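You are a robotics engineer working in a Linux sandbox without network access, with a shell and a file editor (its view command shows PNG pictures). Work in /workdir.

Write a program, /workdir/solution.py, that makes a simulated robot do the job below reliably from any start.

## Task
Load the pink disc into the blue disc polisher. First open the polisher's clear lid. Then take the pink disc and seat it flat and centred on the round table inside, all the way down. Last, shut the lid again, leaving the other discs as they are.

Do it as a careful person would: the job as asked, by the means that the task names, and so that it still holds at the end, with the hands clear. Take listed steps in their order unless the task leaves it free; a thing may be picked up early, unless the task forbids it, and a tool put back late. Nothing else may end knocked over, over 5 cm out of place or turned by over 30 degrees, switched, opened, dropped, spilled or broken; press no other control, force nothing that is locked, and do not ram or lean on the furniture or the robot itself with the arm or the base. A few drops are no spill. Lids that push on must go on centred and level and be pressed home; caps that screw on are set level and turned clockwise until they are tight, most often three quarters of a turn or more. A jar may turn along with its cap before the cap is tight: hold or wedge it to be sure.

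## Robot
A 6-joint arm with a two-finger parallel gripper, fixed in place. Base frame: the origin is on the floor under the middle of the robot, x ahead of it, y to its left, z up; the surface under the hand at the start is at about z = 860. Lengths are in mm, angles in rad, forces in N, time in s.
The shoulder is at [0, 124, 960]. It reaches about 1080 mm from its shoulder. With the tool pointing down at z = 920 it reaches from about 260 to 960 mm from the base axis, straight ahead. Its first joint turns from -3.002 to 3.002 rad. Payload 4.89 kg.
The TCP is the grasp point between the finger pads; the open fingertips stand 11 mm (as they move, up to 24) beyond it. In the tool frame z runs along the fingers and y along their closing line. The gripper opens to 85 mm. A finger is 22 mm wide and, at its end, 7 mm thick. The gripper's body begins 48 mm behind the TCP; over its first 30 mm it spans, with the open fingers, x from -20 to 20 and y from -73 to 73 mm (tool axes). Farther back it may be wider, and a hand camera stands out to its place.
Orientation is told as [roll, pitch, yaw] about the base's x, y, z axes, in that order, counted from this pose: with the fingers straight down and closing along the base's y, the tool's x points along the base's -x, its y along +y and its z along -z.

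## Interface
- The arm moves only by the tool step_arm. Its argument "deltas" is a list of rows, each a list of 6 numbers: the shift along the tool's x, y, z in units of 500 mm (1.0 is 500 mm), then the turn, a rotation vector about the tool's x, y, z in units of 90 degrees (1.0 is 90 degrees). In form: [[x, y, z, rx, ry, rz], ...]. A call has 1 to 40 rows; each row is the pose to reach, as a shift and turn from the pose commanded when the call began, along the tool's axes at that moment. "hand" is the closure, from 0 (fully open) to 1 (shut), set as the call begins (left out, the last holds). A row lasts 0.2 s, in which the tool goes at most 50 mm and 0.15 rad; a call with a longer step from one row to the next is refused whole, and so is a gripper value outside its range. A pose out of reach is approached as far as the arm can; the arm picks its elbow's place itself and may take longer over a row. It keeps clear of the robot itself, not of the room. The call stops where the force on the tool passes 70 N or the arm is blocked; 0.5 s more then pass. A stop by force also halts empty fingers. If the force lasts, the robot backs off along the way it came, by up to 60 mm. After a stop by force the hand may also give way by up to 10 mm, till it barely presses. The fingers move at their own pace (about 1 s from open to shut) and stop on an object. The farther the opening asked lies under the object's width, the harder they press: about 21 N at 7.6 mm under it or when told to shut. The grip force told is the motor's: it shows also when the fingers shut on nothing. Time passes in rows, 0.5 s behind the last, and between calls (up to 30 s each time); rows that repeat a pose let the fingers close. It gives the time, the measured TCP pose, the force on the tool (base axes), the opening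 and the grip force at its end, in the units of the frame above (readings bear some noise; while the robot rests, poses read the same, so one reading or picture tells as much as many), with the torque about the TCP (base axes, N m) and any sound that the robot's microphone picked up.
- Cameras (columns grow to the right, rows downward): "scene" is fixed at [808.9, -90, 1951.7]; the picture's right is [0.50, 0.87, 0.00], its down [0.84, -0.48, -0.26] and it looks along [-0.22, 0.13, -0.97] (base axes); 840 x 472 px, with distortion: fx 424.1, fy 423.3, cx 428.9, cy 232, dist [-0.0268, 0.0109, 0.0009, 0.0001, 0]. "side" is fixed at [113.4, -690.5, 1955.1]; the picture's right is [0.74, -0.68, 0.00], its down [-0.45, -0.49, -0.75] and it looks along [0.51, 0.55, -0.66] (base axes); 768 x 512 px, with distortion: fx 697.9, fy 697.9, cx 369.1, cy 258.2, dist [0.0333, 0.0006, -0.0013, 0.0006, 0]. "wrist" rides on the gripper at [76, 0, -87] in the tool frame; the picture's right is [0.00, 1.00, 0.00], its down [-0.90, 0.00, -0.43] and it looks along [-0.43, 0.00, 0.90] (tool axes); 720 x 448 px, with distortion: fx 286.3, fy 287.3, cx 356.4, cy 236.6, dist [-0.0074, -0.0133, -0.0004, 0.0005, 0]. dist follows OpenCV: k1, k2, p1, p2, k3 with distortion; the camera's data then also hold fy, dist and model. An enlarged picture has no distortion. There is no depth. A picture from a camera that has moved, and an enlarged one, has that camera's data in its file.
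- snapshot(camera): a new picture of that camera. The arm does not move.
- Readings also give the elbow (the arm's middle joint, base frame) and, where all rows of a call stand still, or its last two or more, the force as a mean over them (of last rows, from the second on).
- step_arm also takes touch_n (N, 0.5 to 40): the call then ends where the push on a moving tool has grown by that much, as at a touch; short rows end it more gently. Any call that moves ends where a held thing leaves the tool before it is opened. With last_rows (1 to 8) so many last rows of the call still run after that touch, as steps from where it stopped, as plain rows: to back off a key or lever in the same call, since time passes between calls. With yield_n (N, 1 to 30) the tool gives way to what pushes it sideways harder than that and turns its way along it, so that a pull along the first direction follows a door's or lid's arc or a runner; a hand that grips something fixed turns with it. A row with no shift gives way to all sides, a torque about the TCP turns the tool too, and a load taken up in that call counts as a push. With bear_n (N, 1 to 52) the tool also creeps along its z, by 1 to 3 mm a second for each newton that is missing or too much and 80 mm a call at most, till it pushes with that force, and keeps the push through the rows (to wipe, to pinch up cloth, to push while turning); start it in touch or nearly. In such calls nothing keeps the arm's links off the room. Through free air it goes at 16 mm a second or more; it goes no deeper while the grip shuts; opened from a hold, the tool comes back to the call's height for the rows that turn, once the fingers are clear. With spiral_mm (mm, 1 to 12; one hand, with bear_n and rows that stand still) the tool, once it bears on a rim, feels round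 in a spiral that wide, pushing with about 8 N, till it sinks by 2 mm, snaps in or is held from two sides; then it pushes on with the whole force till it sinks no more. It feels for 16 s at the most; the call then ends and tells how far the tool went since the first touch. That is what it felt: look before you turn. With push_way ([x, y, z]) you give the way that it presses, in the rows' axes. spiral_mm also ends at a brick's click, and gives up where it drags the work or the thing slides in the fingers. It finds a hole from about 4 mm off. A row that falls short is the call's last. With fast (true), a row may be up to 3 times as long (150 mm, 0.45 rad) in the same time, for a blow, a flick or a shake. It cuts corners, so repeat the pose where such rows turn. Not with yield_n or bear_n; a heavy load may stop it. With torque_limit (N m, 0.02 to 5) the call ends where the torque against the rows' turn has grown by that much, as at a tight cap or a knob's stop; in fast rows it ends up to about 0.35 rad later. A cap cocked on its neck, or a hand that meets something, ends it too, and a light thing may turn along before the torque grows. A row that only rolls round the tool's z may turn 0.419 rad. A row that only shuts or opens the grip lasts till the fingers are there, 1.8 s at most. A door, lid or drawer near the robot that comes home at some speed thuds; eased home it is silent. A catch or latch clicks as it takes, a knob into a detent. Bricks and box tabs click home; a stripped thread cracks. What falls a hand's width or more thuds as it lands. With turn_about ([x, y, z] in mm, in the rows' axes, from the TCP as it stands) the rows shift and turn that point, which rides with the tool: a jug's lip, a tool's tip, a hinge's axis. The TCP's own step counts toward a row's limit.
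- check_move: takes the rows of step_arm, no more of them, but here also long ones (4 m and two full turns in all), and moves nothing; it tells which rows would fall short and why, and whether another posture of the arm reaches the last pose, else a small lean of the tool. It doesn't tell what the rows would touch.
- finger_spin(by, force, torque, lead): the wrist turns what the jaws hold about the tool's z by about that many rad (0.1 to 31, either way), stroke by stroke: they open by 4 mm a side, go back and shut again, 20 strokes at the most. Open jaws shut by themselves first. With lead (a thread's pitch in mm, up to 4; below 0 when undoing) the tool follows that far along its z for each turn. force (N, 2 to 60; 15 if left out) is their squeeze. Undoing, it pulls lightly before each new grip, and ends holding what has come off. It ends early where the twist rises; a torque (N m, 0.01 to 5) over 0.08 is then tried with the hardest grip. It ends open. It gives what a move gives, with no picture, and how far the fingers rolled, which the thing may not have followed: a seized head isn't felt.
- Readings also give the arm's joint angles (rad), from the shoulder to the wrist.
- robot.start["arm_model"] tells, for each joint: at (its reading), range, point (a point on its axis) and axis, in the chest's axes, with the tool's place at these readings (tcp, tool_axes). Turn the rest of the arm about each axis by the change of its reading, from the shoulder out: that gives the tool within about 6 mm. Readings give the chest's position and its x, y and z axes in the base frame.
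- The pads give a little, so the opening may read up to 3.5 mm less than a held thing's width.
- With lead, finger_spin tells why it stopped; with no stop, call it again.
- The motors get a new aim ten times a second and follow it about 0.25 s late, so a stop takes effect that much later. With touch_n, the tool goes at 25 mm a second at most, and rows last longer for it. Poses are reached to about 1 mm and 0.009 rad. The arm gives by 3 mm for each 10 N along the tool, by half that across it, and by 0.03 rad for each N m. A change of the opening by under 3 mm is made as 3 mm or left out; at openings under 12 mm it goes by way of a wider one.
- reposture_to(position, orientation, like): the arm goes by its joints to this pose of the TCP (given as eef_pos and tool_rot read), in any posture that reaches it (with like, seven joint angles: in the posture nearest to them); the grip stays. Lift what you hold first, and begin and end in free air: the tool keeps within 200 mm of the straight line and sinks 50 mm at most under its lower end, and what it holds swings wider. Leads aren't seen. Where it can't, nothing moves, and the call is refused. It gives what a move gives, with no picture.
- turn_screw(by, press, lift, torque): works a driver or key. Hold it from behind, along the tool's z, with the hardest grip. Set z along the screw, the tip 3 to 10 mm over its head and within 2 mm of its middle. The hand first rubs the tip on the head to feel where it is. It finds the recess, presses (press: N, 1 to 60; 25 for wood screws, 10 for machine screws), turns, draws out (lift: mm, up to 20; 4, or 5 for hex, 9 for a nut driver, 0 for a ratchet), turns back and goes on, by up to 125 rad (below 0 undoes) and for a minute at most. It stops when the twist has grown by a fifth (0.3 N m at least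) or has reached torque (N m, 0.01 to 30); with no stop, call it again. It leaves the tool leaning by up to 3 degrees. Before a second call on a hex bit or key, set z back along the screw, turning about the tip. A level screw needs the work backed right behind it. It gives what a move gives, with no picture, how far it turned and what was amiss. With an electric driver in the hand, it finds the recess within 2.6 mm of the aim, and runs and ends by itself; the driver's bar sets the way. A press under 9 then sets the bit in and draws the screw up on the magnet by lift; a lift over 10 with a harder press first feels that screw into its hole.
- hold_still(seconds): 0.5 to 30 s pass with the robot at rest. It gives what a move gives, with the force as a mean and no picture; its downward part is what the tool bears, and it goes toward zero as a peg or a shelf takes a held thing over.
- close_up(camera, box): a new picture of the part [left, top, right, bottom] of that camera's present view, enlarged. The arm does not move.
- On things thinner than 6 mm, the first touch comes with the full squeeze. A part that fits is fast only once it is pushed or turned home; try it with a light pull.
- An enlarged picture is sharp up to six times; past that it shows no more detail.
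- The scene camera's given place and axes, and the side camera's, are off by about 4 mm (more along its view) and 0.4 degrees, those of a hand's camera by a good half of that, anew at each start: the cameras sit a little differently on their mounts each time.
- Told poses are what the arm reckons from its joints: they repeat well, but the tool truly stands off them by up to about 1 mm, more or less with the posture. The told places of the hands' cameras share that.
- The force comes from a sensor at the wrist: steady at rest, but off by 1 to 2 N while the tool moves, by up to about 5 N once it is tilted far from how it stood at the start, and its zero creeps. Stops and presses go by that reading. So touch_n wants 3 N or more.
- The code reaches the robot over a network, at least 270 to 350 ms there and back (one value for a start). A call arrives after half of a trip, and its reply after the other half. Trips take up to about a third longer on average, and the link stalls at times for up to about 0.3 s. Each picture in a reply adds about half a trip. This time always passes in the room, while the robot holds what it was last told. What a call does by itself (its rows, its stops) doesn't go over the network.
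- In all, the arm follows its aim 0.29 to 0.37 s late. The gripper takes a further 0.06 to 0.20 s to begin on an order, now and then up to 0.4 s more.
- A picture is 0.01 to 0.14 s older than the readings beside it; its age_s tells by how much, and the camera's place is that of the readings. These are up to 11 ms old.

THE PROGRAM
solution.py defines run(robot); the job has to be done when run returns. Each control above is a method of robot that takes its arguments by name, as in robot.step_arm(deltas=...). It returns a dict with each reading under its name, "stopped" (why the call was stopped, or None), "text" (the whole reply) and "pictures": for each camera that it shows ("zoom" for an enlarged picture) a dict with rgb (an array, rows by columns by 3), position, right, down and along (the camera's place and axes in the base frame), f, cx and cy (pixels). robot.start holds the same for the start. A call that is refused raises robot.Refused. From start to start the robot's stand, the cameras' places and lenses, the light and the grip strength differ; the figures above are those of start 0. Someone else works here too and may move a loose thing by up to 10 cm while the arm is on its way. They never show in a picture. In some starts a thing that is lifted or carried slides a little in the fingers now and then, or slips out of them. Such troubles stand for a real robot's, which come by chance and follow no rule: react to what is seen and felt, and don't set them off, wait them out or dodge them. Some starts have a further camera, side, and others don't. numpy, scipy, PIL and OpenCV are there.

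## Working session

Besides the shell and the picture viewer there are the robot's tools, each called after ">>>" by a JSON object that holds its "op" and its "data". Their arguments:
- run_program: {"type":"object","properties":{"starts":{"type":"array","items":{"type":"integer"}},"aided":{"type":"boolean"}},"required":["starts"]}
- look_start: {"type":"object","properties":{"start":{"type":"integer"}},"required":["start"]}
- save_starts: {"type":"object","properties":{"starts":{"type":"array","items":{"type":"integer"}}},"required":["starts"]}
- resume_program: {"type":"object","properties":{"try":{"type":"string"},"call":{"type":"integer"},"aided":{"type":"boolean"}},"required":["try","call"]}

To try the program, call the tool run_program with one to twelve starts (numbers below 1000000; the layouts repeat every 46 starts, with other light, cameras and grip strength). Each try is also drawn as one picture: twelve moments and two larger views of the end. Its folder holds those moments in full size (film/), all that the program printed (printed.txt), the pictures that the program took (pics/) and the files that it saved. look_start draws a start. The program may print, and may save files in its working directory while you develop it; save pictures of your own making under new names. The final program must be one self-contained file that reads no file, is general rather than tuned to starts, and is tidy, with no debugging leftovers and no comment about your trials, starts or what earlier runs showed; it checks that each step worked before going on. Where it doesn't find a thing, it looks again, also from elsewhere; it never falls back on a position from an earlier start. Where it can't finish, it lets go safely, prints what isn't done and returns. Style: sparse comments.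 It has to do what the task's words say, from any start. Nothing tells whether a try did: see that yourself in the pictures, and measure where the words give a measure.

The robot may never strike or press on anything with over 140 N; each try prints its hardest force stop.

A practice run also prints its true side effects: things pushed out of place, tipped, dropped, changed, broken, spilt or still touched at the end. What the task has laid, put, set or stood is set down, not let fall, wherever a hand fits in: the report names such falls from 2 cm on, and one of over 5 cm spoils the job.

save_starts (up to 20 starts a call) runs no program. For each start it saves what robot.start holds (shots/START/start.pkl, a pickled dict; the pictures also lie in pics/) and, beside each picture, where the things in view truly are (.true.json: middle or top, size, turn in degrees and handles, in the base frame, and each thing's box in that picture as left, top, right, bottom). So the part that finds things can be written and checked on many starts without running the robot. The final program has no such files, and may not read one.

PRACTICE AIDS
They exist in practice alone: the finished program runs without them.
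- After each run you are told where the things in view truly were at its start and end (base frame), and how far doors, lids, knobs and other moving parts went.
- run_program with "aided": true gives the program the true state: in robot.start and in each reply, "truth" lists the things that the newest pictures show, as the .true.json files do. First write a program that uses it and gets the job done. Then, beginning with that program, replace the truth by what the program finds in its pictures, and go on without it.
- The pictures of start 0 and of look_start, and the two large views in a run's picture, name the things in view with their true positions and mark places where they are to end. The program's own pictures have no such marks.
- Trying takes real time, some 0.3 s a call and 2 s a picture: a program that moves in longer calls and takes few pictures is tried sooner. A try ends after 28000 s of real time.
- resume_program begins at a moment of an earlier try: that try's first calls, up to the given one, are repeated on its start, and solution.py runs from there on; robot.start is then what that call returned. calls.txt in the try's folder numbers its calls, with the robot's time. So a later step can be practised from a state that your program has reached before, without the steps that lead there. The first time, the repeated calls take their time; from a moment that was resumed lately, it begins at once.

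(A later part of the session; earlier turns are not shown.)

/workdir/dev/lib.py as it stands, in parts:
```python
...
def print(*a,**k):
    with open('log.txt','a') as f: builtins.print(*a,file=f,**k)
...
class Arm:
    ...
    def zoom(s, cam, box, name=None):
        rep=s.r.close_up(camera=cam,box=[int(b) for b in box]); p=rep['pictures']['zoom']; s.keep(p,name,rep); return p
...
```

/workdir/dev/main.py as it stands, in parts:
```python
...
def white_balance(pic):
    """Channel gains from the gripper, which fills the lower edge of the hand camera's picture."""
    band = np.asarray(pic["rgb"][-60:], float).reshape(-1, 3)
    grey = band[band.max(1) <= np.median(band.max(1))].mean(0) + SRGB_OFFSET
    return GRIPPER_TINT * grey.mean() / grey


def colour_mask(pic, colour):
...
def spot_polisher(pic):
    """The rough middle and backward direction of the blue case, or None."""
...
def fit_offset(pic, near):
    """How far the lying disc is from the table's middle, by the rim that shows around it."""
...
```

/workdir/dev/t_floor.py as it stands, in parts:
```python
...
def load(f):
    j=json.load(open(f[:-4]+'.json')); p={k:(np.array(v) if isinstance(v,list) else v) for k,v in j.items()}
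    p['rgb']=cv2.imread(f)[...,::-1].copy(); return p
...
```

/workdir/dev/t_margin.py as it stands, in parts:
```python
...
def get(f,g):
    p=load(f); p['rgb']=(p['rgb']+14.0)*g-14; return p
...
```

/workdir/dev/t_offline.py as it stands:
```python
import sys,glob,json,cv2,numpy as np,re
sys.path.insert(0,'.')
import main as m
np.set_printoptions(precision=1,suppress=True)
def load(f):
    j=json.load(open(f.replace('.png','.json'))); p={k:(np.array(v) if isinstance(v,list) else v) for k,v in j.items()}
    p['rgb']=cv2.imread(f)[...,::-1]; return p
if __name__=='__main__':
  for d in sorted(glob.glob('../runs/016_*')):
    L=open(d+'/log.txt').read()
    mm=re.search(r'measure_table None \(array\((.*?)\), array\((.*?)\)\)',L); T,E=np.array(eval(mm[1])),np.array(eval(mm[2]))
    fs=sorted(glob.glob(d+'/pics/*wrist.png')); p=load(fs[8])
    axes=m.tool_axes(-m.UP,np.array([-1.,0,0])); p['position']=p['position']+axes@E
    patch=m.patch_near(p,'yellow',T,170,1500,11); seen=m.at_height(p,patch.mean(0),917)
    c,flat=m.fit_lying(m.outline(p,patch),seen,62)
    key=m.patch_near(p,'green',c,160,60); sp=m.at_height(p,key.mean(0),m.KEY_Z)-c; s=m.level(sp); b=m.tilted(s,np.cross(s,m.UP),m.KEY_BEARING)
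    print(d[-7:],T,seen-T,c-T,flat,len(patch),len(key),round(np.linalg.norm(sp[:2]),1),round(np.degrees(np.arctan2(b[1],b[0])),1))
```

>>> {"op": "save_starts", "data": {"starts": [5020,5021,5022,5023,5024,5025,5026,5027,5028,5029,5030,5031,5032,5033,5034,5035,5036,5037,5038,5039]}}

```text
shots/5020: start.pkl, pics/000_scene.true.json, pics/000_wrist.true.json, pics/000_side.true.json
shots/5021: start.pkl, pics/000_scene.true.json, pics/000_wrist.true.json, pics/000_side.true.json
shots/5022: start.pkl, pics/000_scene.true.json, pics/000_wrist.true.json, pics/000_side.true.json
shots/5023: start.pkl, pics/000_scene.true.json, pics/000_wrist.true.json, pics/000_side.true.json
shots/5024: start.pkl, pics/000_scene.true.json, pics/000_wrist.true.json, pics/000_side.true.json
shots/5025: start.pkl, pics/000_scene.true.json, pics/000_wrist.true.json, pics/000_side.true.json
shots/5026: start.pkl, pics/000_scene.true.json, pics/000_wrist.true.json, pics/000_side.true.json
shots/5027: start.pkl, pics/000_scene.true.json, pics/000_wrist.true.json, pics/000_side.true.json
shots/5028: start.pkl, pics/000_scene.true.json, pics/000_wrist.true.json, pics/000_side.true.json
shots/5029: start.pkl, pics/000_scene.true.json, pics/000_wrist.true.json, pics/000_side.true.json
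shots/5030: start.pkl, pics/000_scene.true.json, pics/000_wrist.true.json, pics/000_side.true.json
shots/5031: start.pkl, pics/000_scene.true.json, pics/000_wrist.true.json, pics/000_side.true.json
shots/5032: start.pkl, pics/000_scene.true.json, pics/000_wrist.true.json, pics/000_side.true.json
shots/5033: start.pkl, pics/000_scene.true.json, pics/000_wrist.true.json, pics/000_side.true.json
shots/5034: start.pkl, pics/000_scene.true.json, pics/000_wrist.true.json, pics/000_side.true.json
shots/5035: start.pkl, pics/000_scene.true.json, pics/000_wrist.true.json, pics/000_side.true.json
shots/5036: start.pkl, pics/000_scene.true.json, pics/000_wrist.true.json, pics/000_side.true.json
shots/5037: start.pkl, pics/000_scene.true.json, pics/000_wrist.true.json, pics/000_side.true.json
shots/5038: start.pkl, pics/000_scene.true.json, pics/000_wrist.true.json, pics/000_side.true.json
shots/5039: start.pkl, pics/000_scene.true.json, pics/000_wrist.true.json, pics/000_side.true.json
```

>>> {"op": "save_starts", "data": {"starts": [5040,5041,5042,5043,5044,5045,5046,5047,5048,5049,5050,5051,5052,5053,5054,5055,5056,5057,5058,5059]}}

```text
shots/5040: start.pkl, pics/000_scene.true.json, pics/000_wrist.true.json, pics/000_side.true.json
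shots/5041: start.pkl, pics/000_scene.true.json, pics/000_wrist.true.json, pics/000_side.true.json
shots/5042: start.pkl, pics/000_scene.true.json, pics/000_wrist.true.json, pics/000_side.true.json
shots/5043: start.pkl, pics/000_scene.true.json, pics/000_wrist.true.json, pics/000_side.true.json
shots/5044: start.pkl, pics/000_scene.true.json, pics/000_wrist.true.json, pics/000_side.true.json
shots/5045: start.pkl, pics/000_scene.true.json, pics/000_wrist.true.json, pics/000_side.true.json
shots/5046: start.pkl, pics/000_scene.true.json, pics/000_wrist.true.json, pics/000_side.true.json
shots/5047: start.pkl, pics/000_scene.true.json, pics/000_wrist.true.json, pics/000_side.true.json
shots/5048: start.pkl, pics/000_scene.true.json, pics/000_wrist.true.json, pics/000_side.true.json
shots/5049: start.pkl, pics/000_scene.true.json, pics/000_wrist.true.json, pics/000_side.true.json
shots/5050: start.pkl, pics/000_scene.true.json, pics/000_wrist.true.json, pics/000_side.true.json
shots/5051: start.pkl, pics/000_scene.true.json, pics/000_wrist.true.json, pics/000_side.true.json
shots/5052: start.pkl, pics/000_scene.true.json, pics/000_wrist.true.json, pics/000_side.true.json
shots/5053: start.pkl, pics/000_scene.true.json, pics/000_wrist.true.json, pics/000_side.true.json
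shots/5054: start.pkl, pics/000_scene.true.json, pics/000_wrist.true.json, pics/000_side.true.json
shots/5055: start.pkl, pics/000_scene.true.json, pics/000_wrist.true.json, pics/000_side.true.json
shots/5056: start.pkl, pics/000_scene.true.json, pics/000_wrist.true.json, pics/000_side.true.json
shots/5057: start.pkl, pics/000_scene.true.json, pics/000_wrist.true.json, pics/000_side.true.json
shots/5058: start.pkl, pics/000_scene.true.json, pics/000_wrist.true.json, pics/000_side.true.json
shots/5059: start.pkl, pics/000_scene.true.json, pics/000_wrist.true.json, pics/000_side.true.json
```

>>> {"op": "save_starts", "data": {"starts": [5060,5061,5062,5063,5064,5065,5066,5067,5068,5069,5070,5071,5072,5073,5074,5075,5076,5077,5078,5079]}}

```text
shots/5060: start.pkl, pics/000_scene.true.json, pics/000_wrist.true.json, pics/000_side.true.json
shots/5061: start.pkl, pics/000_scene.true.json, pics/000_wrist.true.json, pics/000_side.true.json
shots/5062: start.pkl, pics/000_scene.true.json, pics/000_wrist.true.json, pics/000_side.true.json
shots/5063: start.pkl, pics/000_scene.true.json, pics/000_wrist.true.json, pics/000_side.true.json
shots/5064: start.pkl, pics/000_scene.true.json, pics/000_wrist.true.json, pics/000_side.true.json
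shots/5065: start.pkl, pics/000_scene.true.json, pics/000_wrist.true.json, pics/000_side.true.json
shots/5066: start.pkl, pics/000_scene.true.json, pics/000_wrist.true.json, pics/000_side.true.json
shots/5067: start.pkl, pics/000_scene.true.json, pics/000_wrist.true.json, pics/000_side.true.json
shots/5068: start.pkl, pics/000_scene.true.json, pics/000_wrist.true.json, pics/000_side.true.json
shots/5069: start.pkl, pics/000_scene.true.json, pics/000_wrist.true.json, pics/000_side.true.json
shots/5070: start.pkl, pics/000_scene.true.json, pics/000_wrist.true.json, pics/000_side.true.json
shots/5071: start.pkl, pics/000_scene.true.json, pics/000_wrist.true.json, pics/000_side.true.json
shots/5072: start.pkl, pics/000_scene.true.json, pics/000_wrist.true.json, pics/000_side.true.json
shots/5073: start.pkl, pics/000_scene.true.json, pics/000_wrist.true.json, pics/000_side.true.json
shots/5074: start.pkl, pics/000_scene.true.json, pics/000_wrist.true.json, pics/000_side.true.json
shots/5075: start.pkl, pics/000_scene.true.json, pics/000_wrist.true.json, pics/000_side.true.json
shots/5076: start.pkl, pics/000_scene.true.json, pics/000_wrist.true.json, pics/000_side.true.json
shots/5077: start.pkl, pics/000_scene.true.json, pics/000_wrist.true.json, pics/000_side.true.json
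shots/5078: start.pkl, pics/000_scene.true.json, pics/000_wrist.true.json, pics/000_side.true.json
shots/5079: start.pkl, pics/000_scene.true.json, pics/000_wrist.true.json, pics/000_side.true.json
```

>>> {"op": "save_starts", "data": {"starts": [5080,5081,5082,5083,5084,5085,5086,5087,5088,5089,5090,5091,5092,5093,5094,5095,5096,5097,5098,5099]}}

```text
shots/5080: start.pkl, pics/000_scene.true.json, pics/000_wrist.true.json, pics/000_side.true.json
shots/5081: start.pkl, pics/000_scene.true.json, pics/000_wrist.true.json, pics/000_side.true.json
shots/5082: start.pkl, pics/000_scene.true.json, pics/000_wrist.true.json, pics/000_side.true.json
shots/5083: start.pkl, pics/000_scene.true.json, pics/000_wrist.true.json, pics/000_side.true.json
shots/5084: start.pkl, pics/000_scene.true.json, pics/000_wrist.true.json, pics/000_side.true.json
shots/5085: start.pkl, pics/000_scene.true.json, pics/000_wrist.true.json, pics/000_side.true.json
shots/5086: start.pkl, pics/000_scene.true.json, pics/000_wrist.true.json, pics/000_side.true.json
shots/5087: start.pkl, pics/000_scene.true.json, pics/000_wrist.true.json, pics/000_side.true.json
shots/5088: start.pkl, pics/000_scene.true.json, pics/000_wrist.true.json, pics/000_side.true.json
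shots/5089: start.pkl, pics/000_scene.true.json, pics/000_wrist.true.json, pics/000_side.true.json
shots/5090: start.pkl, pics/000_scene.true.json, pics/000_wrist.true.json, pics/000_side.true.json
shots/5091: start.pkl, pics/000_scene.true.json, pics/000_wrist.true.json, pics/000_side.true.json
shots/5092: start.pkl, pics/000_scene.true.json, pics/000_wrist.true.json, pics/000_side.true.json
shots/5093: start.pkl, pics/000_scene.true.json, pics/000_wrist.true.json, pics/000_side.true.json
shots/5094: start.pkl, pics/000_scene.true.json, pics/000_wrist.true.json, pics/000_side.true.json
shots/5095: start.pkl, pics/000_scene.true.json, pics/000_wrist.true.json, pics/000_side.true.json
shots/5096: start.pkl, pics/000_scene.true.json, pics/000_wrist.true.json, pics/000_side.true.json
shots/5097: start.pkl, pics/000_scene.true.json, pics/000_wrist.true.json, pics/000_side.true.json
shots/5098: start.pkl, pics/000_scene.true.json, pics/000_wrist.true.json, pics/000_side.true.json
shots/5099: start.pkl, pics/000_scene.true.json, pics/000_wrist.true.json, pics/000_side.true.json
```

```bash
cd /workdir/dev; cat > t_ext.py <<'E'
from t_margin import *
import os
def job(s):
    st=pickle.load(open(f'../shots/{s}/start.pkl','rb')); P=st['pictures']; w=P['wrist']
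    g=m.white_balance(w); band=np.asarray(w['rgb'][-60:],float); v=band.max(2); lum=band[v<=np.median(v)].mean()
    gr=w['rgb'].astype(np.float32).mean(2); res=gr-cv2.blur(gr,(3,3)); noise=np.median(abs(res[-60:][v<=np.median(v)]))
    gx=np.hypot(cv2.Sobel(gr,-1,1,0),cv2.Sobel(gr,-1,0,1)); gb=cv2.GaussianBlur(gr,(0,0),2); gy=np.hypot(cv2.Sobel(gb,-1,1,0),cv2.Sobel(gb,-1,0,1))
    sharp=np.percentile(gx,99.5)/np.percentile(gy,99.5)
    T=json.load(open(f'../shots/{s}/pics/000_scene.true.json')); T=T if isinstance(T,list) else T.get('things',T)
    wt=[t for t in T if t['name']=='disc polisher well'][0]; c=np.array(wt.get('top') or wt['centre'])[:2]-14.1
    errs=[]
    for k,p in P.items():
        r=m.spot_polisher(p); errs.append(None if r is None else round(float(np.linalg.norm(r[0][:2]-c))))
    return s,np.log(g[2]/g[0]),np.log(g[1]/np.sqrt(g[0]*g[2])),lum,gr.mean(),noise,sharp,w['f'],c.round().tolist(),errs
if __name__=='__main__':
    ss=sorted(int(s) for s in os.listdir('../shots'))
    with Pool(2) as P: R=P.map(job,ss)
    for i,n in enumerate(['cast','green','grip lum','mean lum','noise','sharp','f'],1):
        o=sorted(R,key=lambda r:r[i]); print(n,[(r[0],round(float(r[i]),2)) for r in o[:3]+[o[len(o)//2]]+o[-3:]])
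    print([(r[0],r[-1]) for r in R if r[-1][0] is None or r[-1][0]>25])
    from collections import Counter; print(Counter(tuple((np.array(r[-2])/5).round()*5) for r in R))
E
python3 t_ext.py
```

```text
cast [(5081, -0.23), (2, -0.15), (5042, -0.13), (5063, 0.0), (5072, 0.1), (15, 0.1), (5025, 0.18)]
green [(5077, -0.03), (5028, -0.03), (5044, -0.03), (35, -0.0), (5033, 0.02), (5084, 0.02), (5065, 0.02)]
grip lum [(5064, 10.81), (5070, 12.1), (5069, 12.35), (5023, 18.14), (17, 25.18), (32, 28.22), (44, 29.86)]
mean lum [(5064, 65.14), (5052, 73.32), (5057, 77.2), (14, 94.76), (32, 121.18), (17, 132.66), (44, 134.84)]
noise [(11, 0.37), (26, 0.37), (5003, 0.37), (5056, 0.67), (15, 1.26), (5083, 1.33), (5017, 1.37)]
sharp [(5020, 1.73), (23, 1.75), (5037, 1.77), (5098, 2.25), (5064, 2.67), (5009, 2.71), (16, 2.77)]
f [(0, 286.3), (1, 286.3), (2, 286.3), (5027, 286.3), (5097, 286.3), (5098, 286.3), (5099, 286.3)]
[]
Counter({(np.float64(735.0), np.float64(140.0)): 48, (np.float64(700.0), np.float64(105.0)): 33, (np.float64(770.0), np.float64(105.0)): 29, (np.float64(735.0), np.float64(70.0)): 18, (np.float64(770.0), np.float64(175.0)): 18})
```

```bash
cd /workdir/dev; cp main.py main_v7.py; cp main.py ../solution.py; diff main_v6.py main.py
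```

```text
9a10,11
> # The dark gripper's tint in lamplight, and the offset that makes sRGB values scale with the light.
> GRIPPER_TINT, SRGB_OFFSET = np.array([1.1, 1.0, 0.9]), 14.0
108a111
>         self.colour_gains = white_balance(robot.start["pictures"]["wrist"])
191,196c194,200
<     def picture(self, camera="wrist"):
<         pic = dict(self.robot.snapshot(camera=camera)["pictures"][camera])
<         if camera == "wrist":
<             pic["tool"] = self.axes
<             pic["position"] = pic["position"] + self.axes @ self.camera_error
<         return pic
---
>     def corrected(self, pic):
>         """A hand camera's picture without its colour cast and the error of its place."""
>         return dict(pic, rgb=(pic["rgb"] + SRGB_OFFSET) * self.colour_gains - SRGB_OFFSET,
>                     position=pic["position"] + self.axes @ self.camera_error, tool=self.axes)
> 
>     def picture(self):
>         return self.corrected(self.robot.snapshot(camera="wrist")["pictures"]["wrist"])
200,202c204
<         pic = dict(self.robot.close_up(camera="wrist", box=box)["pictures"]["zoom"])
<         pic["position"] = pic["position"] + self.axes @ self.camera_error
<         return pic
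---
>         return self.corrected(self.robot.close_up(camera="wrist", box=box)["pictures"]["zoom"])
240a243,249
> def white_balance(pic):
>     """Channel gains from the gripper, which fills the lower edge of the hand camera's picture."""
>     band = np.asarray(pic["rgb"][-60:], float).reshape(-1, 3)
>     grey = band[band.max(1) <= np.median(band.max(1))].mean(0) + SRGB_OFFSET
>     return GRIPPER_TINT * grey.mean() / grey
> 
> 
244c253
<         mask = (b > 1.2 * r + 3) & (b > 1.1 * g)
---
>         mask = (b > 1.08 * r + 3) & (b > 1.05 * g)
423c432
<             yield self.arm.picture("scene")
---
>             yield self.robot.snapshot(camera="scene")["pictures"]["scene"]
```

>>> {"op": "run_program", "data": {"starts": [5081,5025,5064,5017,5020,44,4047,4039]}}

```text
start 5081: the program ran to its end; ended at 133 s after 63 calls; force stops 0; side effects: none; picture: runs/048_start5081/film.png
truly, at the start (base frame, mm): disc polisher lid middle [782.0, 189.0, 940.0], turned to -0.0 degrees (shut 0.0, open 100.0); disc middle [868.0, -122.0, 926.0], turned -45.0 degrees; disc polisher well top [785.0, 191.0, 917.0], turned -45.0 degrees; disc polisher clean key middle [744.0, 79.0, 939.0], slid to -0.0 (shut 0.0, open 3.0); disc polisher repair key middle [673.0, 150.0, 939.0], slid to -0.0 (shut 0.0, open 3.0); disc copier verify key middle [542.0, 287.0, 1037.0], slid to -0.0 (shut 0.0, open 3.0); disc middle [804.0, -186.0, 926.0], turned -45.0 degrees
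truly, at the end (base frame, mm): disc polisher lid middle [782.0, 189.0, 940.0], turned to -0.0 degrees (shut 0.0, open 100.0); disc middle [785.0, 191.0, 918.0], turned -180.0 degrees; disc polisher well top [785.0, 191.0, 917.0], turned -45.0 degrees; disc polisher repair key middle [673.0, 150.0, 939.0], slid to -0.0 (shut 0.0, open 3.0); disc polisher clean key middle [744.0, 79.0, 939.0], slid to -0.0 (shut 0.0, open 3.0); disc copier verify key middle [542.0, 287.0, 1037.0], slid to -0.0 (shut 0.0, open 3.0); disc polisher middle [771.0, 177.0, 897.0], turned -45.0 degrees; disc polisher table middle [785.0, 191.0, 914.0], turned to -1.0 degrees (shut 0.0, open 360.0); disc copier copy key middle [485.0, 344.0, 1037.0], slid to -0.0 (shut 0.0, open 3.0); disc copier upper tray middle [552.0, 354.0, 968.0], slid to 0.0 (shut 0.0, open 150.0); disc middle [836.0, -154.0, 926.0], turned -45.0 degrees; disc middle [804.0, -186.0, 926.0], turned -45.0 degrees; disc copier middle [601.0, 403.0, 980.0], turned -45.0 degrees; disc middle [900.0, -90.0, 926.0], turned -45.0 degrees; disc copier lower tray middle [552.0, 354.0, 898.0], slid to 0.0 (shut 0.0, open 150.0); disc middle [931.0, -58.0, 926.0], turned -45.0 degrees
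truly, parts that move: disc polisher lid turns from 0 (shut) to 100 (open) degrees: -0 at the start, -0 to 97.6 on the way, -0 at the end; disc polisher clean key slides from 0 (shut) to 3 (open) mm: -0 at the start, -0 to -0 on the way, -0 at the end; disc polisher repair key slides from 0 (shut) to 3 (open) mm: -0 at the start, -0 to -0 on the way, -0 at the end; disc copier verify key slides from 0 (shut) to 3 (open) mm: -0 at the start, -0 to -0 on the way, -0 at the end; disc copier upper tray slides from 0 (shut) to 150 (open) mm: 0 at the start, 0 to 0 on the way, 0 at the end; disc copier copy key slides from 0 (shut) to 3 (open) mm: -0 at the start, -0 to -0 on the way, -0 at the end; disc copier lower tray slides from 0 (shut) to 150 (open) mm: 0 at the start, 0 to 0 on the way, 0 at the end; disc polisher table turns from 0 (shut) to 360 (open) degrees: -0 at the start, -1 to -0 on the way, -1 at the end

start 5025: the program ran to its end; ended at 157 s after 73 calls; force stops 0; side effects: none; picture: runs/048_start5025/film.png
truly, at the start (base frame, mm): disc polisher lid middle [782.0, 189.0, 940.0], turned to -0.0 degrees (shut 0.0, open 100.0); disc middle [868.0, -122.0, 926.0], turned -45.0 degrees; disc polisher well top [785.0, 191.0, 917.0], turned -45.0 degrees; disc copier verify key middle [542.0, 287.0, 1037.0], slid to -0.0 (shut 0.0, open 3.0); disc copier copy key middle [485.0, 344.0, 1037.0], slid to -0.0 (shut 0.0, open 3.0); disc copier upper tray middle [552.0, 354.0, 968.0], slid to 0.0 (shut 0.0, open 150.0); disc polisher repair key middle [673.0, 150.0, 939.0], slid to -0.0 (shut 0.0, open 3.0); disc copier middle [601.0, 403.0, 980.0], turned -45.0 degrees; disc copier lower tray middle [552.0, 354.0, 898.0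], slid to 0.0 (shut 0.0, open 150.0); disc polisher clean key middle [744.0, 79.0, 939.0], slid to -0.0 (shut 0.0, open 3.0)
truly, at the end (base frame, mm): disc polisher lid middle [782.0, 189.0, 940.0], turned to -0.0 degrees (shut 0.0, open 100.0); disc middle [783.0, 190.0, 918.0], turned -179.0 degrees; disc polisher well top [785.0, 191.0, 917.0], turned -45.0 degrees; disc polisher repair key middle [673.0, 150.0, 939.0], slid to -0.0 (shut 0.0, open 3.0); disc polisher clean key middle [744.0, 79.0, 939.0], slid to -0.0 (shut 0.0, open 3.0); disc copier verify key middle [542.0, 287.0, 1037.0], slid to -0.0 (shut 0.0, open 3.0); disc polisher middle [771.0, 177.0, 897.0], turned -45.0 degrees; disc polisher table middle [785.0, 191.0, 914.0], turned to 0.1 degrees (shut 0.0, open 360.0); disc copier copy key middle [485.0, 344.0, 1037.0], slid to -0.0 (shut 0.0, open 3.0); disc copier upper tray middle [552.0, 354.0, 968.0], slid to 0.0 (shut 0.0, open 150.0); disc middle [836.0, -154.0, 926.0], turned -45.0 degrees; disc middle [804.0, -186.0, 926.0], turned -45.0 degrees; disc copier middle [601.0, 403.0, 980.0], turned -45.0 degrees; disc copier lower tray middle [552.0, 354.0, 898.0], slid to 0.0 (shut 0.0, open 150.0); disc middle [900.0, -90.0, 926.0], turned -45.0 degrees; disc middle [931.0, -58.0, 926.0], turned -45.0 degrees
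truly, parts that move: disc polisher lid turns from 0 (shut) to 100 (open) degrees: -0 at the start, -0 to 96.8 on the way, -0 at the end; disc copier verify key slides from 0 (shut) to 3 (open) mm: -0 at the start, -0 to -0 on the way, -0 at the end; disc copier copy key slides from 0 (shut) to 3 (open) mm: -0 at the start, -0 to -0 on the way, -0 at the end; disc copier upper tray slides from 0 (shut) to 150 (open) mm: 0 at the start, 0 to 0 on the way, 0 at the end; disc polisher repair key slides from 0 (shut) to 3 (open) mm: -0 at the start, -0 to -0 on the way, -0 at the end; disc copier lower tray slides from 0 (shut) to 150 (open) mm: 0 at the start, 0 to 0 on the way, 0 at the end; disc polisher clean key slides from 0 (shut) to 3 (open) mm: -0 at the start, -0 to -0 on the way, -0 at the end; disc polisher table turns from 0 (shut) to 360 (open) degrees: 0 at the start, -0.3 to 0.1 on the way, 0.1 at the end

start 5064: the program ran to its end; ended at 141 s after 65 calls; force stops 0; side effects: none; picture: runs/048_start5064/film.png
truly, at the start (base frame, mm): disc polisher lid middle [747.0, 153.0, 940.0], turned to -0.0 degrees (shut 0.0, open 100.0); disc middle [832.0, -157.0, 926.0], turned -45.0 degrees; disc polisher well top [750.0, 156.0, 917.0], turned -45.0 degrees; disc copier copy key middle [450.0, 308.0, 1037.0], slid to -0.0 (shut 0.0, open 3.0); disc copier verify key middle [506.0, 252.0, 1037.0], slid to -0.0 (shut 0.0, open 3.0); disc copier upper tray middle [516.0, 318.0, 968.0], slid to 0.0 (shut 0.0, open 150.0); slide scanner scan key middle [271.0, 486.0, 974.0], slid to -0.0 (shut 0.0, open 3.0); disc copier middle [566.0, 368.0, 980.0], turned -45.0 degrees; slide scanner film switch middle [274.0, 418.0,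 894.0], turned to -0.0 degrees (shut 0.0, open 40.0); disc copier lower tray middle [516.0, 318.0, 898.0], slid to 0.0 (shut 0.0, open 150.0); slide scanner middle [311.0, 495.0, 915.0], turned -45.0 degrees; photo slide middle [153.0, 407.0, 891.0], turned -45.0 degrees; photo slide middle [130.0, 385.0, 891.0], turned -45.0 degrees; photo slide middle [175.0, 430.0, 891.0], turned -45.0 degrees; photo slide middle [107.0, 362.0, 891.0], turned -45.0 degrees; slide holder middle [141.0, 396.0, 870.0], turned -45.0 degrees
truly, at the end (base frame, mm): disc polisher lid middle [747.0, 154.0, 940.0], turned to -0.0 degrees (shut 0.0, open 100.0); disc middle [750.0, 156.0, 918.0], turned -180.0 degrees; disc polisher well top [749.0, 156.0, 917.0], turned -45.0 degrees; disc polisher repair key middle [638.0, 115.0, 939.0], slid to -0.0 (shut 0.0, open 3.0); disc polisher clean key middle [709.0, 44.0, 939.0], slid to -0.0 (shut 0.0, open 3.0); disc copier verify key middle [506.0, 252.0, 1037.0], slid to -0.0 (shut 0.0, open 3.0); disc polisher middle [735.0, 142.0, 897.0], turned -45.0 degrees; disc polisher table middle [749.0, 156.0, 914.0], turned to -0.4 degrees (shut 0.0, open 360.0); disc copier copy key middle [450.0, 308.0, 1037.0], slid to -0.0 (shut 0.0, open 3.0); disc copier upper tray middle [516.0, 318.0, 968.0], slid to 0.0 (shut 0.0, open 150.0); disc middle [801.0, -189.0, 926.0], turned -45.0 degrees; disc middle [769.0, -221.0, 926.0], turned -45.0 degrees; disc copier middle [566.0, 368.0, 980.0], turned -45.0 degrees; disc copier lower tray middle [516.0, 318.0, 898.0], slid to 0.0 (shut 0.0, open 150.0); disc middle [864.0, -126.0, 926.0], turned -45.0 degrees; disc middle [896.0, -94.0, 926.0], turned -45.0 degrees
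truly, parts that move: disc polisher lid turns from 0 (shut) to 100 (open) degrees: -0 at the start, -0 to 97.3 on the way, -0 at the end; disc copier copy key slides from 0 (shut) to 3 (open) mm: -0 at the start, -0 to -0 on the way, -0 at the end; disc copier verify key slides from 0 (shut) to 3 (open) mm: -0 at the start, -0 to -0 on the way, -0 at the end; disc copier upper tray slides from 0 (shut) to 150 (open) mm: 0 at the start, 0 to 0 on the way, 0 at the end; slide scanner scan key slides from 0 (shut) to 3 (open) mm: -0 at the start, -0 to -0 on the way, -0 at the end; slide scanner film switch turns from 0 (shut) to 40 (open) degrees: -0 at the start, -0 to -0 on the way, -0 at the end; disc copier lower tray slides from 0 (shut) to 150 (open) mm: 0 at the start, 0 to 0 on the way, 0 at the end; disc polisher repair key slides from 0 (shut) to 3 (open) mm: -0 at the start, -0 to -0 on the way, -0 at the end

start 5017: the program ran to its end; ended at 185 s after 90 calls; force stops 0; side effects: none; picture: runs/048_start5017/film.png
truly, at the start (base frame, mm): disc polisher lid middle [712.0, 118.0, 940.0], turned to -0.0 degrees (shut 0.0, open 100.0); disc middle [797.0, -193.0, 926.0], turned -45.0 degrees; disc polisher well top [714.0, 120.0, 917.0], turned -45.0 degrees; disc middle [734.0, -256.0, 926.0], turned -45.0 degrees
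truly, at the end (base frame, mm): disc polisher lid middle [712.0, 118.0, 940.0], turned to -0.0 degrees (shut 0.0, open 100.0); disc middle [715.0, 117.0, 918.0], turned -179.0 degrees; disc polisher well top [714.0, 120.0, 917.0], turned -45.0 degrees; disc polisher repair key middle [602.0, 79.0, 939.0], slid to -0.0 (shut 0.0, open 3.0); disc polisher clean key middle [673.0, 9.0, 939.0], slid to -0.0 (shut 0.0, open 3.0); disc copier verify key middle [471.0, 216.0, 1037.0], slid to -0.0 (shut 0.0, open 3.0); disc polisher middle [700.0, 106.0, 897.0], turned -45.0 degrees; disc polisher table middle [714.0, 120.0, 914.0], turned to 1.1 degrees (shut 0.0, open 360.0); disc copier copy key middle [414.0, 273.0, 1037.0], slid to -0.0 (shut 0.0, open 3.0); disc copier upper tray middle [481.0, 283.0, 968.0], slid to 0.0 (shut 0.0, open 150.0); disc middle [765.0, -225.0, 926.0], turned -45.0 degrees; disc middle [733.0, -256.0, 926.0], turned -45.0 degrees; disc middle [829.0, -161.0, 926.0], turned -45.0 degrees; disc copier middle [530.0, 332.0, 980.0], turned -45.0 degrees; disc copier lower tray middle [481.0, 283.0, 898.0], slid to 0.0 (shut 0.0, open 150.0); disc middle [861.0, -129.0, 926.0], turned -45.0 degrees
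truly, parts that move: disc polisher lid turns from 0 (shut) to 100 (open) degrees: -0 at the start, -0 to 96.9 on the way, -0 at the end; disc polisher repair key slides from 0 (shut) to 3 (open) mm: -0 at the start, -0 to -0 on the way, -0 at the end; disc polisher clean key slides from 0 (shut) to 3 (open) mm: -0 at the start, -0 to -0 on the way, -0 at the end; disc copier verify key slides from 0 (shut) to 3 (open) mm: -0 at the start, -0 to -0 on the way, -0 at the end; disc copier upper tray slides from 0 (shut) to 150 (open) mm: 0 at the start, 0 to 0 on the way, 0 at the end; disc copier copy key slides from 0 (shut) to 3 (open) mm: -0 at the start, -0 to -0 on the way, -0 at the end; disc copier lower tray slides from 0 (shut) to 150 (open) mm: 0 at the start, 0 to 0 on the way, 0 at the end; disc polisher table turns from 0 (shut) to 360 (open) degrees: -0 at the start, -0.1 to 1.3 on the way, 1.1 at the end

start 5020: the program ran to its end; ended at 142 s after 65 calls; force stops 0; side effects: none; picture: runs/048_start5020/film.png
truly, at the start (base frame, mm): disc polisher lid middle [782.0, 188.0, 940.0], turned to -0.0 degrees (shut 0.0, open 100.0); disc middle [868.0, -122.0, 926.0], turned -45.0 degrees; disc polisher well top [785.0, 191.0, 917.0], turned -45.0 degrees; disc copier copy key middle [485.0, 344.0, 1037.0], slid to -0.0 (shut 0.0, open 3.0); disc copier verify key middle [542.0, 287.0, 1037.0], slid to -0.0 (shut 0.0, open 3.0); disc copier upper tray middle [552.0, 354.0, 968.0], slid to 0.0 (shut 0.0, open 150.0)
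truly, at the end (base frame, mm): disc polisher lid middle [782.0, 188.0, 940.0], turned to -0.0 degrees (shut 0.0, open 100.0); disc middle [783.0, 190.0, 918.0], turned -180.0 degrees; disc polisher well top [785.0, 191.0, 917.0], turned -45.0 degrees; disc polisher repair key middle [673.0, 150.0, 939.0], slid to -0.0 (shut 0.0, open 3.0); disc polisher clean key middle [744.0, 79.0, 939.0], slid to -0.0 (shut 0.0, open 3.0); disc polisher middle [771.0, 177.0, 897.0], turned -45.0 degrees; disc polisher table middle [785.0, 191.0, 914.0], turned to -0.1 degrees (shut 0.0, open 360.0); disc copier upper tray middle [552.0, 354.0, 968.0], slid to 0.0 (shut 0.0, open 150.0); disc middle [836.0, -154.0, 926.0], turned -45.0 degrees; disc middle [804.0, -186.0, 926.0], turned -45.0 degrees; disc copier middle [601.0, 403.0, 980.0], turned -45.0 degrees; disc copier lower tray middle [552.0, 354.0, 898.0], slid to 0.0 (shut 0.0, open 150.0); disc middle [900.0, -90.0, 926.0], turned -45.0 degrees; disc middle [931.0, -59.0, 926.0], turned -45.0 degrees; disc stand middle [870.0, -120.0, 880.0], turned -45.0 degrees
truly, parts that move: disc polisher lid turns from 0 (shut) to 100 (open) degrees: -0 at the start, -0 to 96.9 on the way, -0 at the end; disc copier copy key slides from 0 (shut) to 3 (open) mm: -0 at the start, -0 to -0 on the way, -0 at the end; disc copier verify key slides from 0 (shut) to 3 (open) mm: -0 at the start, -0 to -0 on the way, -0 at the end; disc copier upper tray slides from 0 (shut) to 150 (open) mm: 0 at the start, 0 to 0 on the way, 0 at the end; disc polisher repair key slides from 0 (shut) to 3 (open) mm: -0 at the start, -0 to -0 on the way, -0 at the end; disc polisher clean key slides from 0 (shut) to 3 (open) mm: -0 at the start,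 -0 to -0 on the way, -0 at the end; disc copier lower tray slides from 0 (shut) to 150 (open) mm: 0 at the start, 0 to 0 on the way, 0 at the end; disc polisher table turns from 0 (shut) to 360 (open) degrees: 0 at the start, -0.1 to 0 on the way, -0.1 at the end

start 44: the program ran to its end; ended at 138 s after 63 calls; force stops 0; side effects: none; picture: runs/048_start44/film.png
truly, at the start (base frame, mm): disc polisher lid middle [747.0, 153.0, 940.0], turned to -0.0 degrees (shut 0.0, open 100.0); disc middle [832.0, -157.0, 926.0], turned -45.0 degrees; disc polisher well top [750.0, 156.0, 917.0], turned -45.0 degrees; disc copier copy key middle [450.0, 308.0, 1037.0], slid to -0.0 (shut 0.0, open 3.0); disc copier verify key middle [506.0, 252.0, 1037.0], slid to -0.0 (shut 0.0, open 3.0); disc copier upper tray middle [516.0, 318.0, 968.0], slid to 0.0 (shut 0.0, open 150.0); disc copier middle [566.0, 368.0, 980.0], turned -45.0 degrees; slide scanner scan key middle [271.0, 486.0, 974.0], slid to -0.0 (shut 0.0, open 3.0); disc copier lower tray middle [516.0, 318.0, 898.0], slid to 0.0 (shut 0.0, open 150.0)
truly, at the end (base frame, mm): disc polisher lid middle [747.0, 153.0, 940.0], turned to -0.0 degrees (shut 0.0, open 100.0); disc middle [749.0, 155.0, 918.0], turned 179.0 degrees; disc polisher well top [749.0, 156.0, 917.0], turned -45.0 degrees; disc polisher repair key middle [638.0, 115.0, 939.0], slid to -0.0 (shut 0.0, open 3.0); disc polisher clean key middle [709.0, 44.0, 939.0], slid to -0.0 (shut 0.0, open 3.0); disc copier verify key middle [506.0, 252.0, 1037.0], slid to -0.0 (shut 0.0, open 3.0); disc polisher middle [735.0, 142.0, 897.0], turned -45.0 degrees; disc polisher table middle [749.0, 156.0, 914.0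], turned to -0.9 degrees (shut 0.0, open 360.0); disc copier copy key middle [450.0, 308.0, 1037.0], slid to -0.0 (shut 0.0, open 3.0); disc copier upper tray middle [516.0, 318.0, 968.0], slid to 0.0 (shut 0.0, open 150.0); disc middle [801.0, -189.0, 926.0], turned -45.0 degrees; disc middle [769.0, -221.0, 926.0], turned -45.0 degrees; disc copier middle [566.0, 368.0, 980.0], turned -45.0 degrees; disc middle [864.0, -126.0, 926.0], turned -45.0 degrees; disc copier lower tray middle [516.0, 318.0, 898.0], slid to 0.0 (shut 0.0, open 150.0); disc middle [896.0, -94.0, 926.0], turned -45.0 degrees
truly, parts that move: disc polisher lid turns from 0 (shut) to 100 (open) degrees: -0 at the start, -0 to 96.8 on the way, -0 at the end; disc copier copy key slides from 0 (shut) to 3 (open) mm: -0 at the start, -0 to -0 on the way, -0 at the end; disc copier verify key slides from 0 (shut) to 3 (open) mm: -0 at the start, -0 to -0 on the way, -0 at the end; disc copier upper tray slides from 0 (shut) to 150 (open) mm: 0 at the start, 0 to 0 on the way, 0 at the end; slide scanner scan key slides from 0 (shut) to 3 (open) mm: -0 at the start, -0 to -0 on the way, -0 at the end; disc copier lower tray slides from 0 (shut) to 150 (open) mm: 0 at the start, 0 to 0 on the way, 0 at the end; disc polisher clean key slides from 0 (shut) to 3 (open) mm: -0 at the start, -0 to -0 on the way, -0 at the end; disc polisher repair key slides from 0 (shut) to 3 (open) mm: -0 at the start, -0 to -0 on the way, -0 at the end

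start 4047: the program ran to its end; ended at 140 s after 65 calls; force stops 0; side effects: none; picture: runs/048_start4047/film.png
truly, at the start (base frame, mm): disc polisher lid middle [747.0, 153.0, 940.0], turned to -0.0 degrees (shut 0.0, open 100.0); disc middle [832.0, -157.0, 926.0], turned -45.0 degrees; disc polisher well top [750.0, 156.0, 917.0], turned -45.0 degrees; disc copier verify key middle [506.0, 252.0, 1037.0], slid to -0.0 (shut 0.0, open 3.0); disc polisher repair key middle [638.0, 115.0, 939.0], slid to -0.0 (shut 0.0, open 3.0); disc copier copy key middle [450.0, 308.0, 1037.0], slid to -0.0 (shut 0.0, open 3.0); disc polisher clean key middle [709.0, 44.0, 939.0], slid to -0.0 (shut 0.0, open 3.0); disc copier upper tray middle [516.0, 318.0, 968.0], slid to 0.0 (shut 0.0, open 150.0)
truly, at the end (base frame, mm): disc polisher lid middle [747.0, 153.0, 940.0], turned to -0.0 degrees (shut 0.0, open 100.0); disc middle [750.0, 155.0, 918.0], turned -180.0 degrees; disc polisher well top [749.0, 156.0, 917.0], turned -45.0 degrees; disc polisher repair key middle [638.0, 115.0, 939.0], slid to -0.0 (shut 0.0, open 3.0); disc polisher clean key middle [709.0, 44.0, 939.0], slid to -0.0 (shut 0.0, open 3.0); disc copier verify key middle [506.0, 252.0, 1037.0], slid to -0.0 (shut 0.0, open 3.0); disc polisher middle [735.0, 142.0, 897.0], turned -45.0 degrees; disc polisher table middle [749.0, 156.0, 914.0], turned to -0.4 degrees (shut 0.0, open 360.0); disc copier copy key middle [450.0, 308.0, 1037.0], slid to -0.0 (shut 0.0, open 3.0); disc copier upper tray middle [516.0, 318.0, 968.0], slid to 0.0 (shut 0.0, open 150.0); disc middle [801.0, -189.0, 926.0], turned -45.0 degrees; disc middle [769.0, -221.0, 926.0],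 turned -45.0 degrees; disc copier middle [566.0, 368.0, 980.0], turned -45.0 degrees; disc copier lower tray middle [516.0, 318.0, 898.0], slid to 0.0 (shut 0.0, open 150.0); disc middle [864.0, -126.0, 926.0], turned -45.0 degrees; disc middle [896.0, -94.0, 926.0], turned -45.0 degrees
truly, parts that move: disc polisher lid turns from 0 (shut) to 100 (open) degrees: -0 at the start, -0 to 96.9 on the way, -0 at the end; disc copier verify key slides from 0 (shut) to 3 (open) mm: -0 at the start, -0 to -0 on the way, -0 at the end; disc polisher repair key slides from 0 (shut) to 3 (open) mm: -0 at the start, -0 to -0 on the way, -0 at the end; disc copier copy key slides from 0 (shut) to 3 (open) mm: -0 at the start, -0 to -0 on the way, -0 at the end; disc polisher clean key slides from 0 (shut) to 3 (open) mm: -0 at the start, -0 to -0 on the way, -0 at the end; disc copier upper tray slides from 0 (shut) to 150 (open) mm: 0 at the start, 0 to 0 on the way, 0 at the end; disc copier lower tray slides from 0 (shut) to 150 (open) mm: 0 at the start, 0 to 0 on the way, 0 at the end; disc polisher table turns from 0 (shut) to 360 (open) degrees: 0 at the start, -0.4 to 0 on the way, -0.4 at the end

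start 4039: the program ran to its end; ended at 150 s after 73 calls; force stops 0; side effects: none; picture: runs/048_start4039/film.png
truly, at the start (base frame, mm): disc polisher lid middle [712.0, 118.0, 940.0], turned to -0.0 degrees (shut 0.0, open 100.0); disc middle [797.0, -193.0, 926.0], turned -45.0 degrees; disc polisher well top [714.0, 120.0, 917.0], turned -45.0 degrees; disc copier verify key middle [471.0, 216.0, 1037.0], slid to -0.0 (shut 0.0, open 3.0); disc copier copy key middle [414.0, 273.0, 1037.0], slid to -0.0 (shut 0.0, open 3.0); disc copier upper tray middle [481.0, 283.0, 968.0], slid to 0.0 (shut 0.0, open 150.0); disc copier middle [530.0, 332.0, 980.0], turned -45.0 degrees; disc copier lower tray middle [481.0, 283.0, 898.0], slid to 0.0 (shut 0.0, open 150.0); disc polisher repair key middle [603.0, 79.0, 939.0], slid to -0.0 (shut 0.0, open 3.0); slide scanner scan key middle [236.0, 450.0, 974.0], slid to -0.0 (shut 0.0, open 3.0); disc polisher clean key middle [673.0, 9.0, 939.0], slid to -0.0 (shut 0.0, open 3.0); slide scanner film switch middle [239.0, 383.0, 894.0], turned to -0.0 degrees (shut 0.0, open 40.0); disc polisher middle [700.0, 106.0, 897.0], turned -45.0 degrees
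truly, at the end (base frame, mm): disc polisher lid middle [712.0, 118.0, 940.0], turned to -0.0 degrees (shut 0.0, open 100.0); disc middle [714.0, 120.0, 918.0], turned -179.0 degrees; disc polisher well top [714.0, 120.0, 917.0], turned -45.0 degrees; disc polisher repair key middle [603.0, 79.0, 939.0], slid to -0.0 (shut 0.0, open 3.0); disc polisher clean key middle [673.0, 9.0, 939.0], slid to -0.0 (shut 0.0, open 3.0); disc copier verify key middle [471.0, 216.0, 1037.0], slid to -0.0 (shut 0.0, open 3.0); disc polisher middle [700.0, 106.0, 897.0], turned -45.0 degrees; disc polisher table middle [714.0, 120.0, 914.0], turned to 0.0 degrees (shut 0.0, open 360.0); disc copier copy key middle [414.0, 273.0, 1037.0], slid to -0.0 (shut 0.0, open 3.0); disc copier upper tray middle [481.0, 283.0, 968.0], slid to 0.0 (shut 0.0, open 150.0); disc middle [765.0, -225.0, 926.0], turned -45.0 degrees; disc middle [734.0, -256.0, 926.0], turned -45.0 degrees; disc copier middle [530.0, 332.0, 980.0], turned -45.0 degrees; disc copier lower tray middle [481.0, 283.0, 898.0], slid to 0.0 (shut 0.0, open 150.0); disc middle [829.0, -161.0, 926.0], turned -45.0 degrees; disc middle [861.0, -129.0, 926.0], turned -45.0 degrees
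truly, parts that move: disc polisher lid turns from 0 (shut) to 100 (open) degrees: -0 at the start, -0 to 96.9 on the way, -0 at the end; disc copier verify key slides from 0 (shut) to 3 (open) mm: -0 at the start, -0 to -0 on the way, -0 at the end; disc copier copy key slides from 0 (shut) to 3 (open) mm: -0 at the start, -0 to -0 on the way, -0 at the end; disc copier upper tray slides from 0 (shut) to 150 (open) mm: 0 at the start, 0 to 0 on the way, 0 at the end; disc copier lower tray slides from 0 (shut) to 150 (open) mm: 0 at the start, 0 to 0 on the way, 0 at the end; disc polisher repair key slides from 0 (shut) to 3 (open) mm: -0 at the start, -0 to -0 on the way, -0 at the end; slide scanner scan key slides from 0 (shut) to 3 (open) mm: -0 at the start, -0 to -0 on the way, -0 at the end; disc polisher clean key slides from 0 (shut) to 3 (open) mm: -0 at the start, -0 to -0 on the way, -0 at the end
```

```bash
cd /workdir/runs; for d in 048_*; do printf "%s " $d; awk '{c=$4; printf "%s",(c=="step_arm")?"m":(c=="snapshot")?"S":(c=="check_move")?"c":"Z"}' $d/calls.txt; echo; done; cd ../dev; cat > t_5017.py <<'E'
from t_margin import *
d='../runs/048_start5017/pics/'; g=m.white_balance(load(d+'000_wrist.png')); print(g)
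ims=[]
for f in sorted(glob.glob(d+'*zoom.png')):
    p=get(f,g); T=np.array([714,120,919.]); print(f[-12:],p['rgb'].shape,m.fit_offset(p,T))
    v=np.clip(p['rgb'],0,255).astype(np.uint8); k=np.dstack([m.colour_mask(p,'pink')*255,m.colour_mask(p,'yellow')*255,0*v[...,0]])
    ims.append(np.vstack([v,k])[...,::-1])
im=np.hstack(ims); cv2.imwrite('../m1.png',cv2.resize(im,None,fx=1300/im.shape[1],fy=1300/im.shape[1],interpolation=cv2.INTER_AREA))
E
python3 t_5017.py
```

```text
048_start4039 cmmScmmSmmmmmmmmmmSmmmSmcmScmScmSmmmmmmSmmmmmmmmmmmSZmmmmmmSZmSmmmmmmmmmm
048_start4047 cmmScmmSmmmmmmmmmmSmmmSmcmScmScmSmmmmmmSmmmmmmmmmmmSZmSmmmmmmmmmm
048_start44 cmScmSmmmmmmmmmmSmmmSmcmScmScmSmmmmmmSmmmmmmmmmmmSZmSmmmmmmmmmm
048_start5017 cmmScmmSmmmmmmmmmmSmmmSmcmScmScmSmmmmmmSmmmmmmmmmmmmSZmmmmmmSZmmmmmmSZmmmmmmSZmSmmmmmmmmmm
048_start5020 cmmScmmSmmmmmmmmmmSmmmSmcmScmScmSmmmmmmSmmmmmmmmmmmSZmSmmmmmmmmmm
048_start5025 cmmScmmSmmmmmmmmmmSmmmSmcmScmScmSmmmmmmSmmmmmmmmmmmSZmmmmmmSZmSmmmmmmmmmm
048_start5064 cmmScmmSmmmmmmmmmmSmmmSmcmScmScmSmmmmmmSmmmmmmmmmmmSZmSmmmmmmmmmm
048_start5081 cmScmSmmmmmmmmmmSmmmSmcmScmScmSmmmmmmSmmmmmmmmmmmSZmSmmmmmmmmmm
[1. 1. 1.]
071_zoom.png (450, 720, 3) [ 0.7 -5.2  0. ]
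081_zoom.png (450, 720, 3) [ 0.6 -4.9  0. ]
091_zoom.png (450, 720, 3) [ 0.6 -4.6  0. ]
101_zoom.png (450, 720, 3) [ 0.6 -3.9  0. ]
```

View /workdir/m1.png

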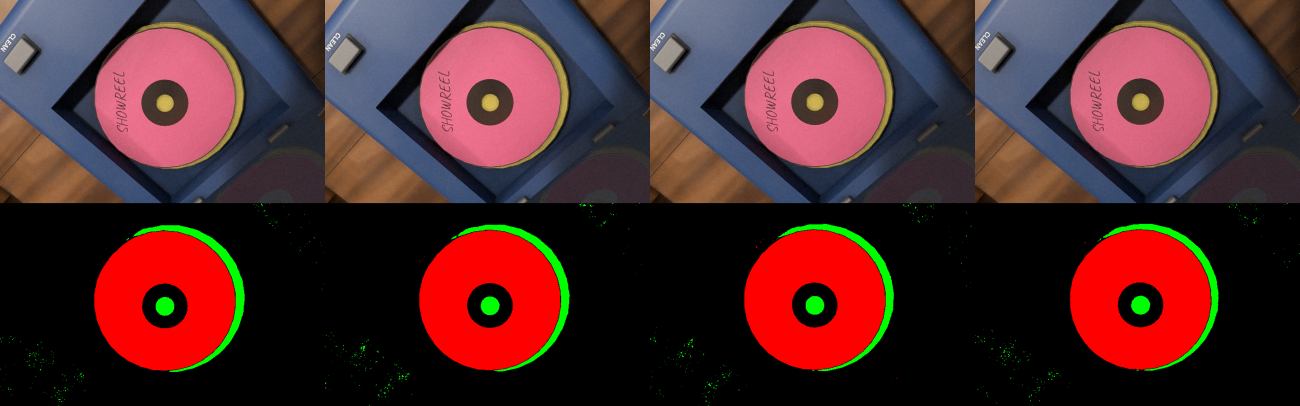

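```bash
cd /workdir/dev; cat main.py hook.py > ../solution.py; sed -n 38,66p ../runs/048_start5017/calls.txt | tr '\n' ';'
```

```text
38 77.4 s step_arm;39 82.4 s step_arm;40 82.7 s snapshot;41 84.4 s step_arm;42 86.7 s step_arm;43 88.1 s step_arm;44 91.5 s step_arm;45 93.4 s step_arm;46 94.6 s step_arm;47 96.2 s step_arm;48 101.2 s step_arm;49 102.6 s step_arm;50 104.4 s step_arm;51 106.2 s step_arm;52 107.8 s step_arm;53 108.1 s snapshot;54 108.6 s close_up;55 111.1 s step_arm;56 114.1 s step_arm;57 117.9 s step_arm;58 120.0 s step_arm;59 121.7 s step_arm;60 123.6 s step_arm;61 123.9 s snapshot;62 124.4 s close_up;63 127.0 s step_arm;64 129.8 s step_arm;65 133.9 s step_arm;66 135.9 s step_arm;
```

>>> {"op": "run_program", "data": {"starts": [5017], "aided": true}}

```text
start 5017: the program ran to its end; ended at 140 s after 65 calls; force stops 0; side effects: none; picture: runs/049_start5017/film.png
truly, at the start (base frame, mm): disc polisher lid middle [712.0, 118.0, 940.0], turned to -0.0 degrees (shut 0.0, open 100.0); disc middle [797.0, -193.0, 926.0], turned -45.0 degrees; disc polisher well top [714.0, 120.0, 917.0], turned -45.0 degrees; disc middle [734.0, -256.0, 926.0], turned -45.0 degrees
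truly, at the end (base frame, mm): disc polisher lid middle [711.0, 118.0, 940.0], turned to -0.0 degrees (shut 0.0, open 100.0); disc middle [713.0, 119.0, 918.0], turned 179.0 degrees; disc polisher well top [714.0, 120.0, 917.0], turned -45.0 degrees; disc polisher repair key middle [602.0, 79.0, 939.0], slid to -0.0 (shut 0.0, open 3.0); disc polisher clean key middle [673.0, 9.0, 939.0], slid to -0.0 (shut 0.0, open 3.0); disc copier verify key middle [471.0, 216.0, 1037.0], slid to -0.0 (shut 0.0, open 3.0); disc polisher middle [700.0, 106.0, 897.0], turned -45.0 degrees; disc polisher table middle [714.0, 120.0, 914.0], turned to -0.4 degrees (shut 0.0, open 360.0); disc copier copy key middle [414.0, 273.0, 1037.0], slid to -0.0 (shut 0.0, open 3.0); disc copier upper tray middle [481.0, 283.0, 968.0], slid to 0.0 (shut 0.0, open 150.0); disc middle [765.0, -225.0, 926.0], turned -45.0 degrees; disc middle [733.0, -257.0, 926.0], turned -45.0 degrees; disc middle [829.0, -161.0, 926.0], turned -45.0 degrees; disc copier middle [530.0, 332.0, 980.0], turned -45.0 degrees; disc copier lower tray middle [481.0, 283.0, 898.0], slid to 0.0 (shut 0.0, open 150.0); disc middle [861.0, -129.0, 926.0], turned -45.0 degrees
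truly, parts that move: disc polisher lid turns from 0 (shut) to 100 (open) degrees: -0 at the start, -0 to 96.7 on the way, -0 at the end; disc polisher repair key slides from 0 (shut) to 3 (open) mm: -0 at the start, -0 to -0 on the way, -0 at the end; disc polisher clean key slides from 0 (shut) to 3 (open) mm: -0 at the start, -0 to -0 on the way, -0 at the end; disc copier verify key slides from 0 (shut) to 3 (open) mm: -0 at the start, -0 to -0 on the way, -0 at the end; disc copier upper tray slides from 0 (shut) to 150 (open) mm: 0 at the start, 0 to 0 on the way, 0 at the end; disc copier copy key slides from 0 (shut) to 3 (open) mm: -0 at the start, -0 to -0 on the way, -0 at the end; disc copier lower tray slides from 0 (shut) to 150 (open) mm: 0 at the start, 0 to 0 on the way, 0 at the end; disc polisher table turns from 0 (shut) to 360 (open) degrees: 0 at the start, -0.5 to 0 on the way, -0.4 at the end
```

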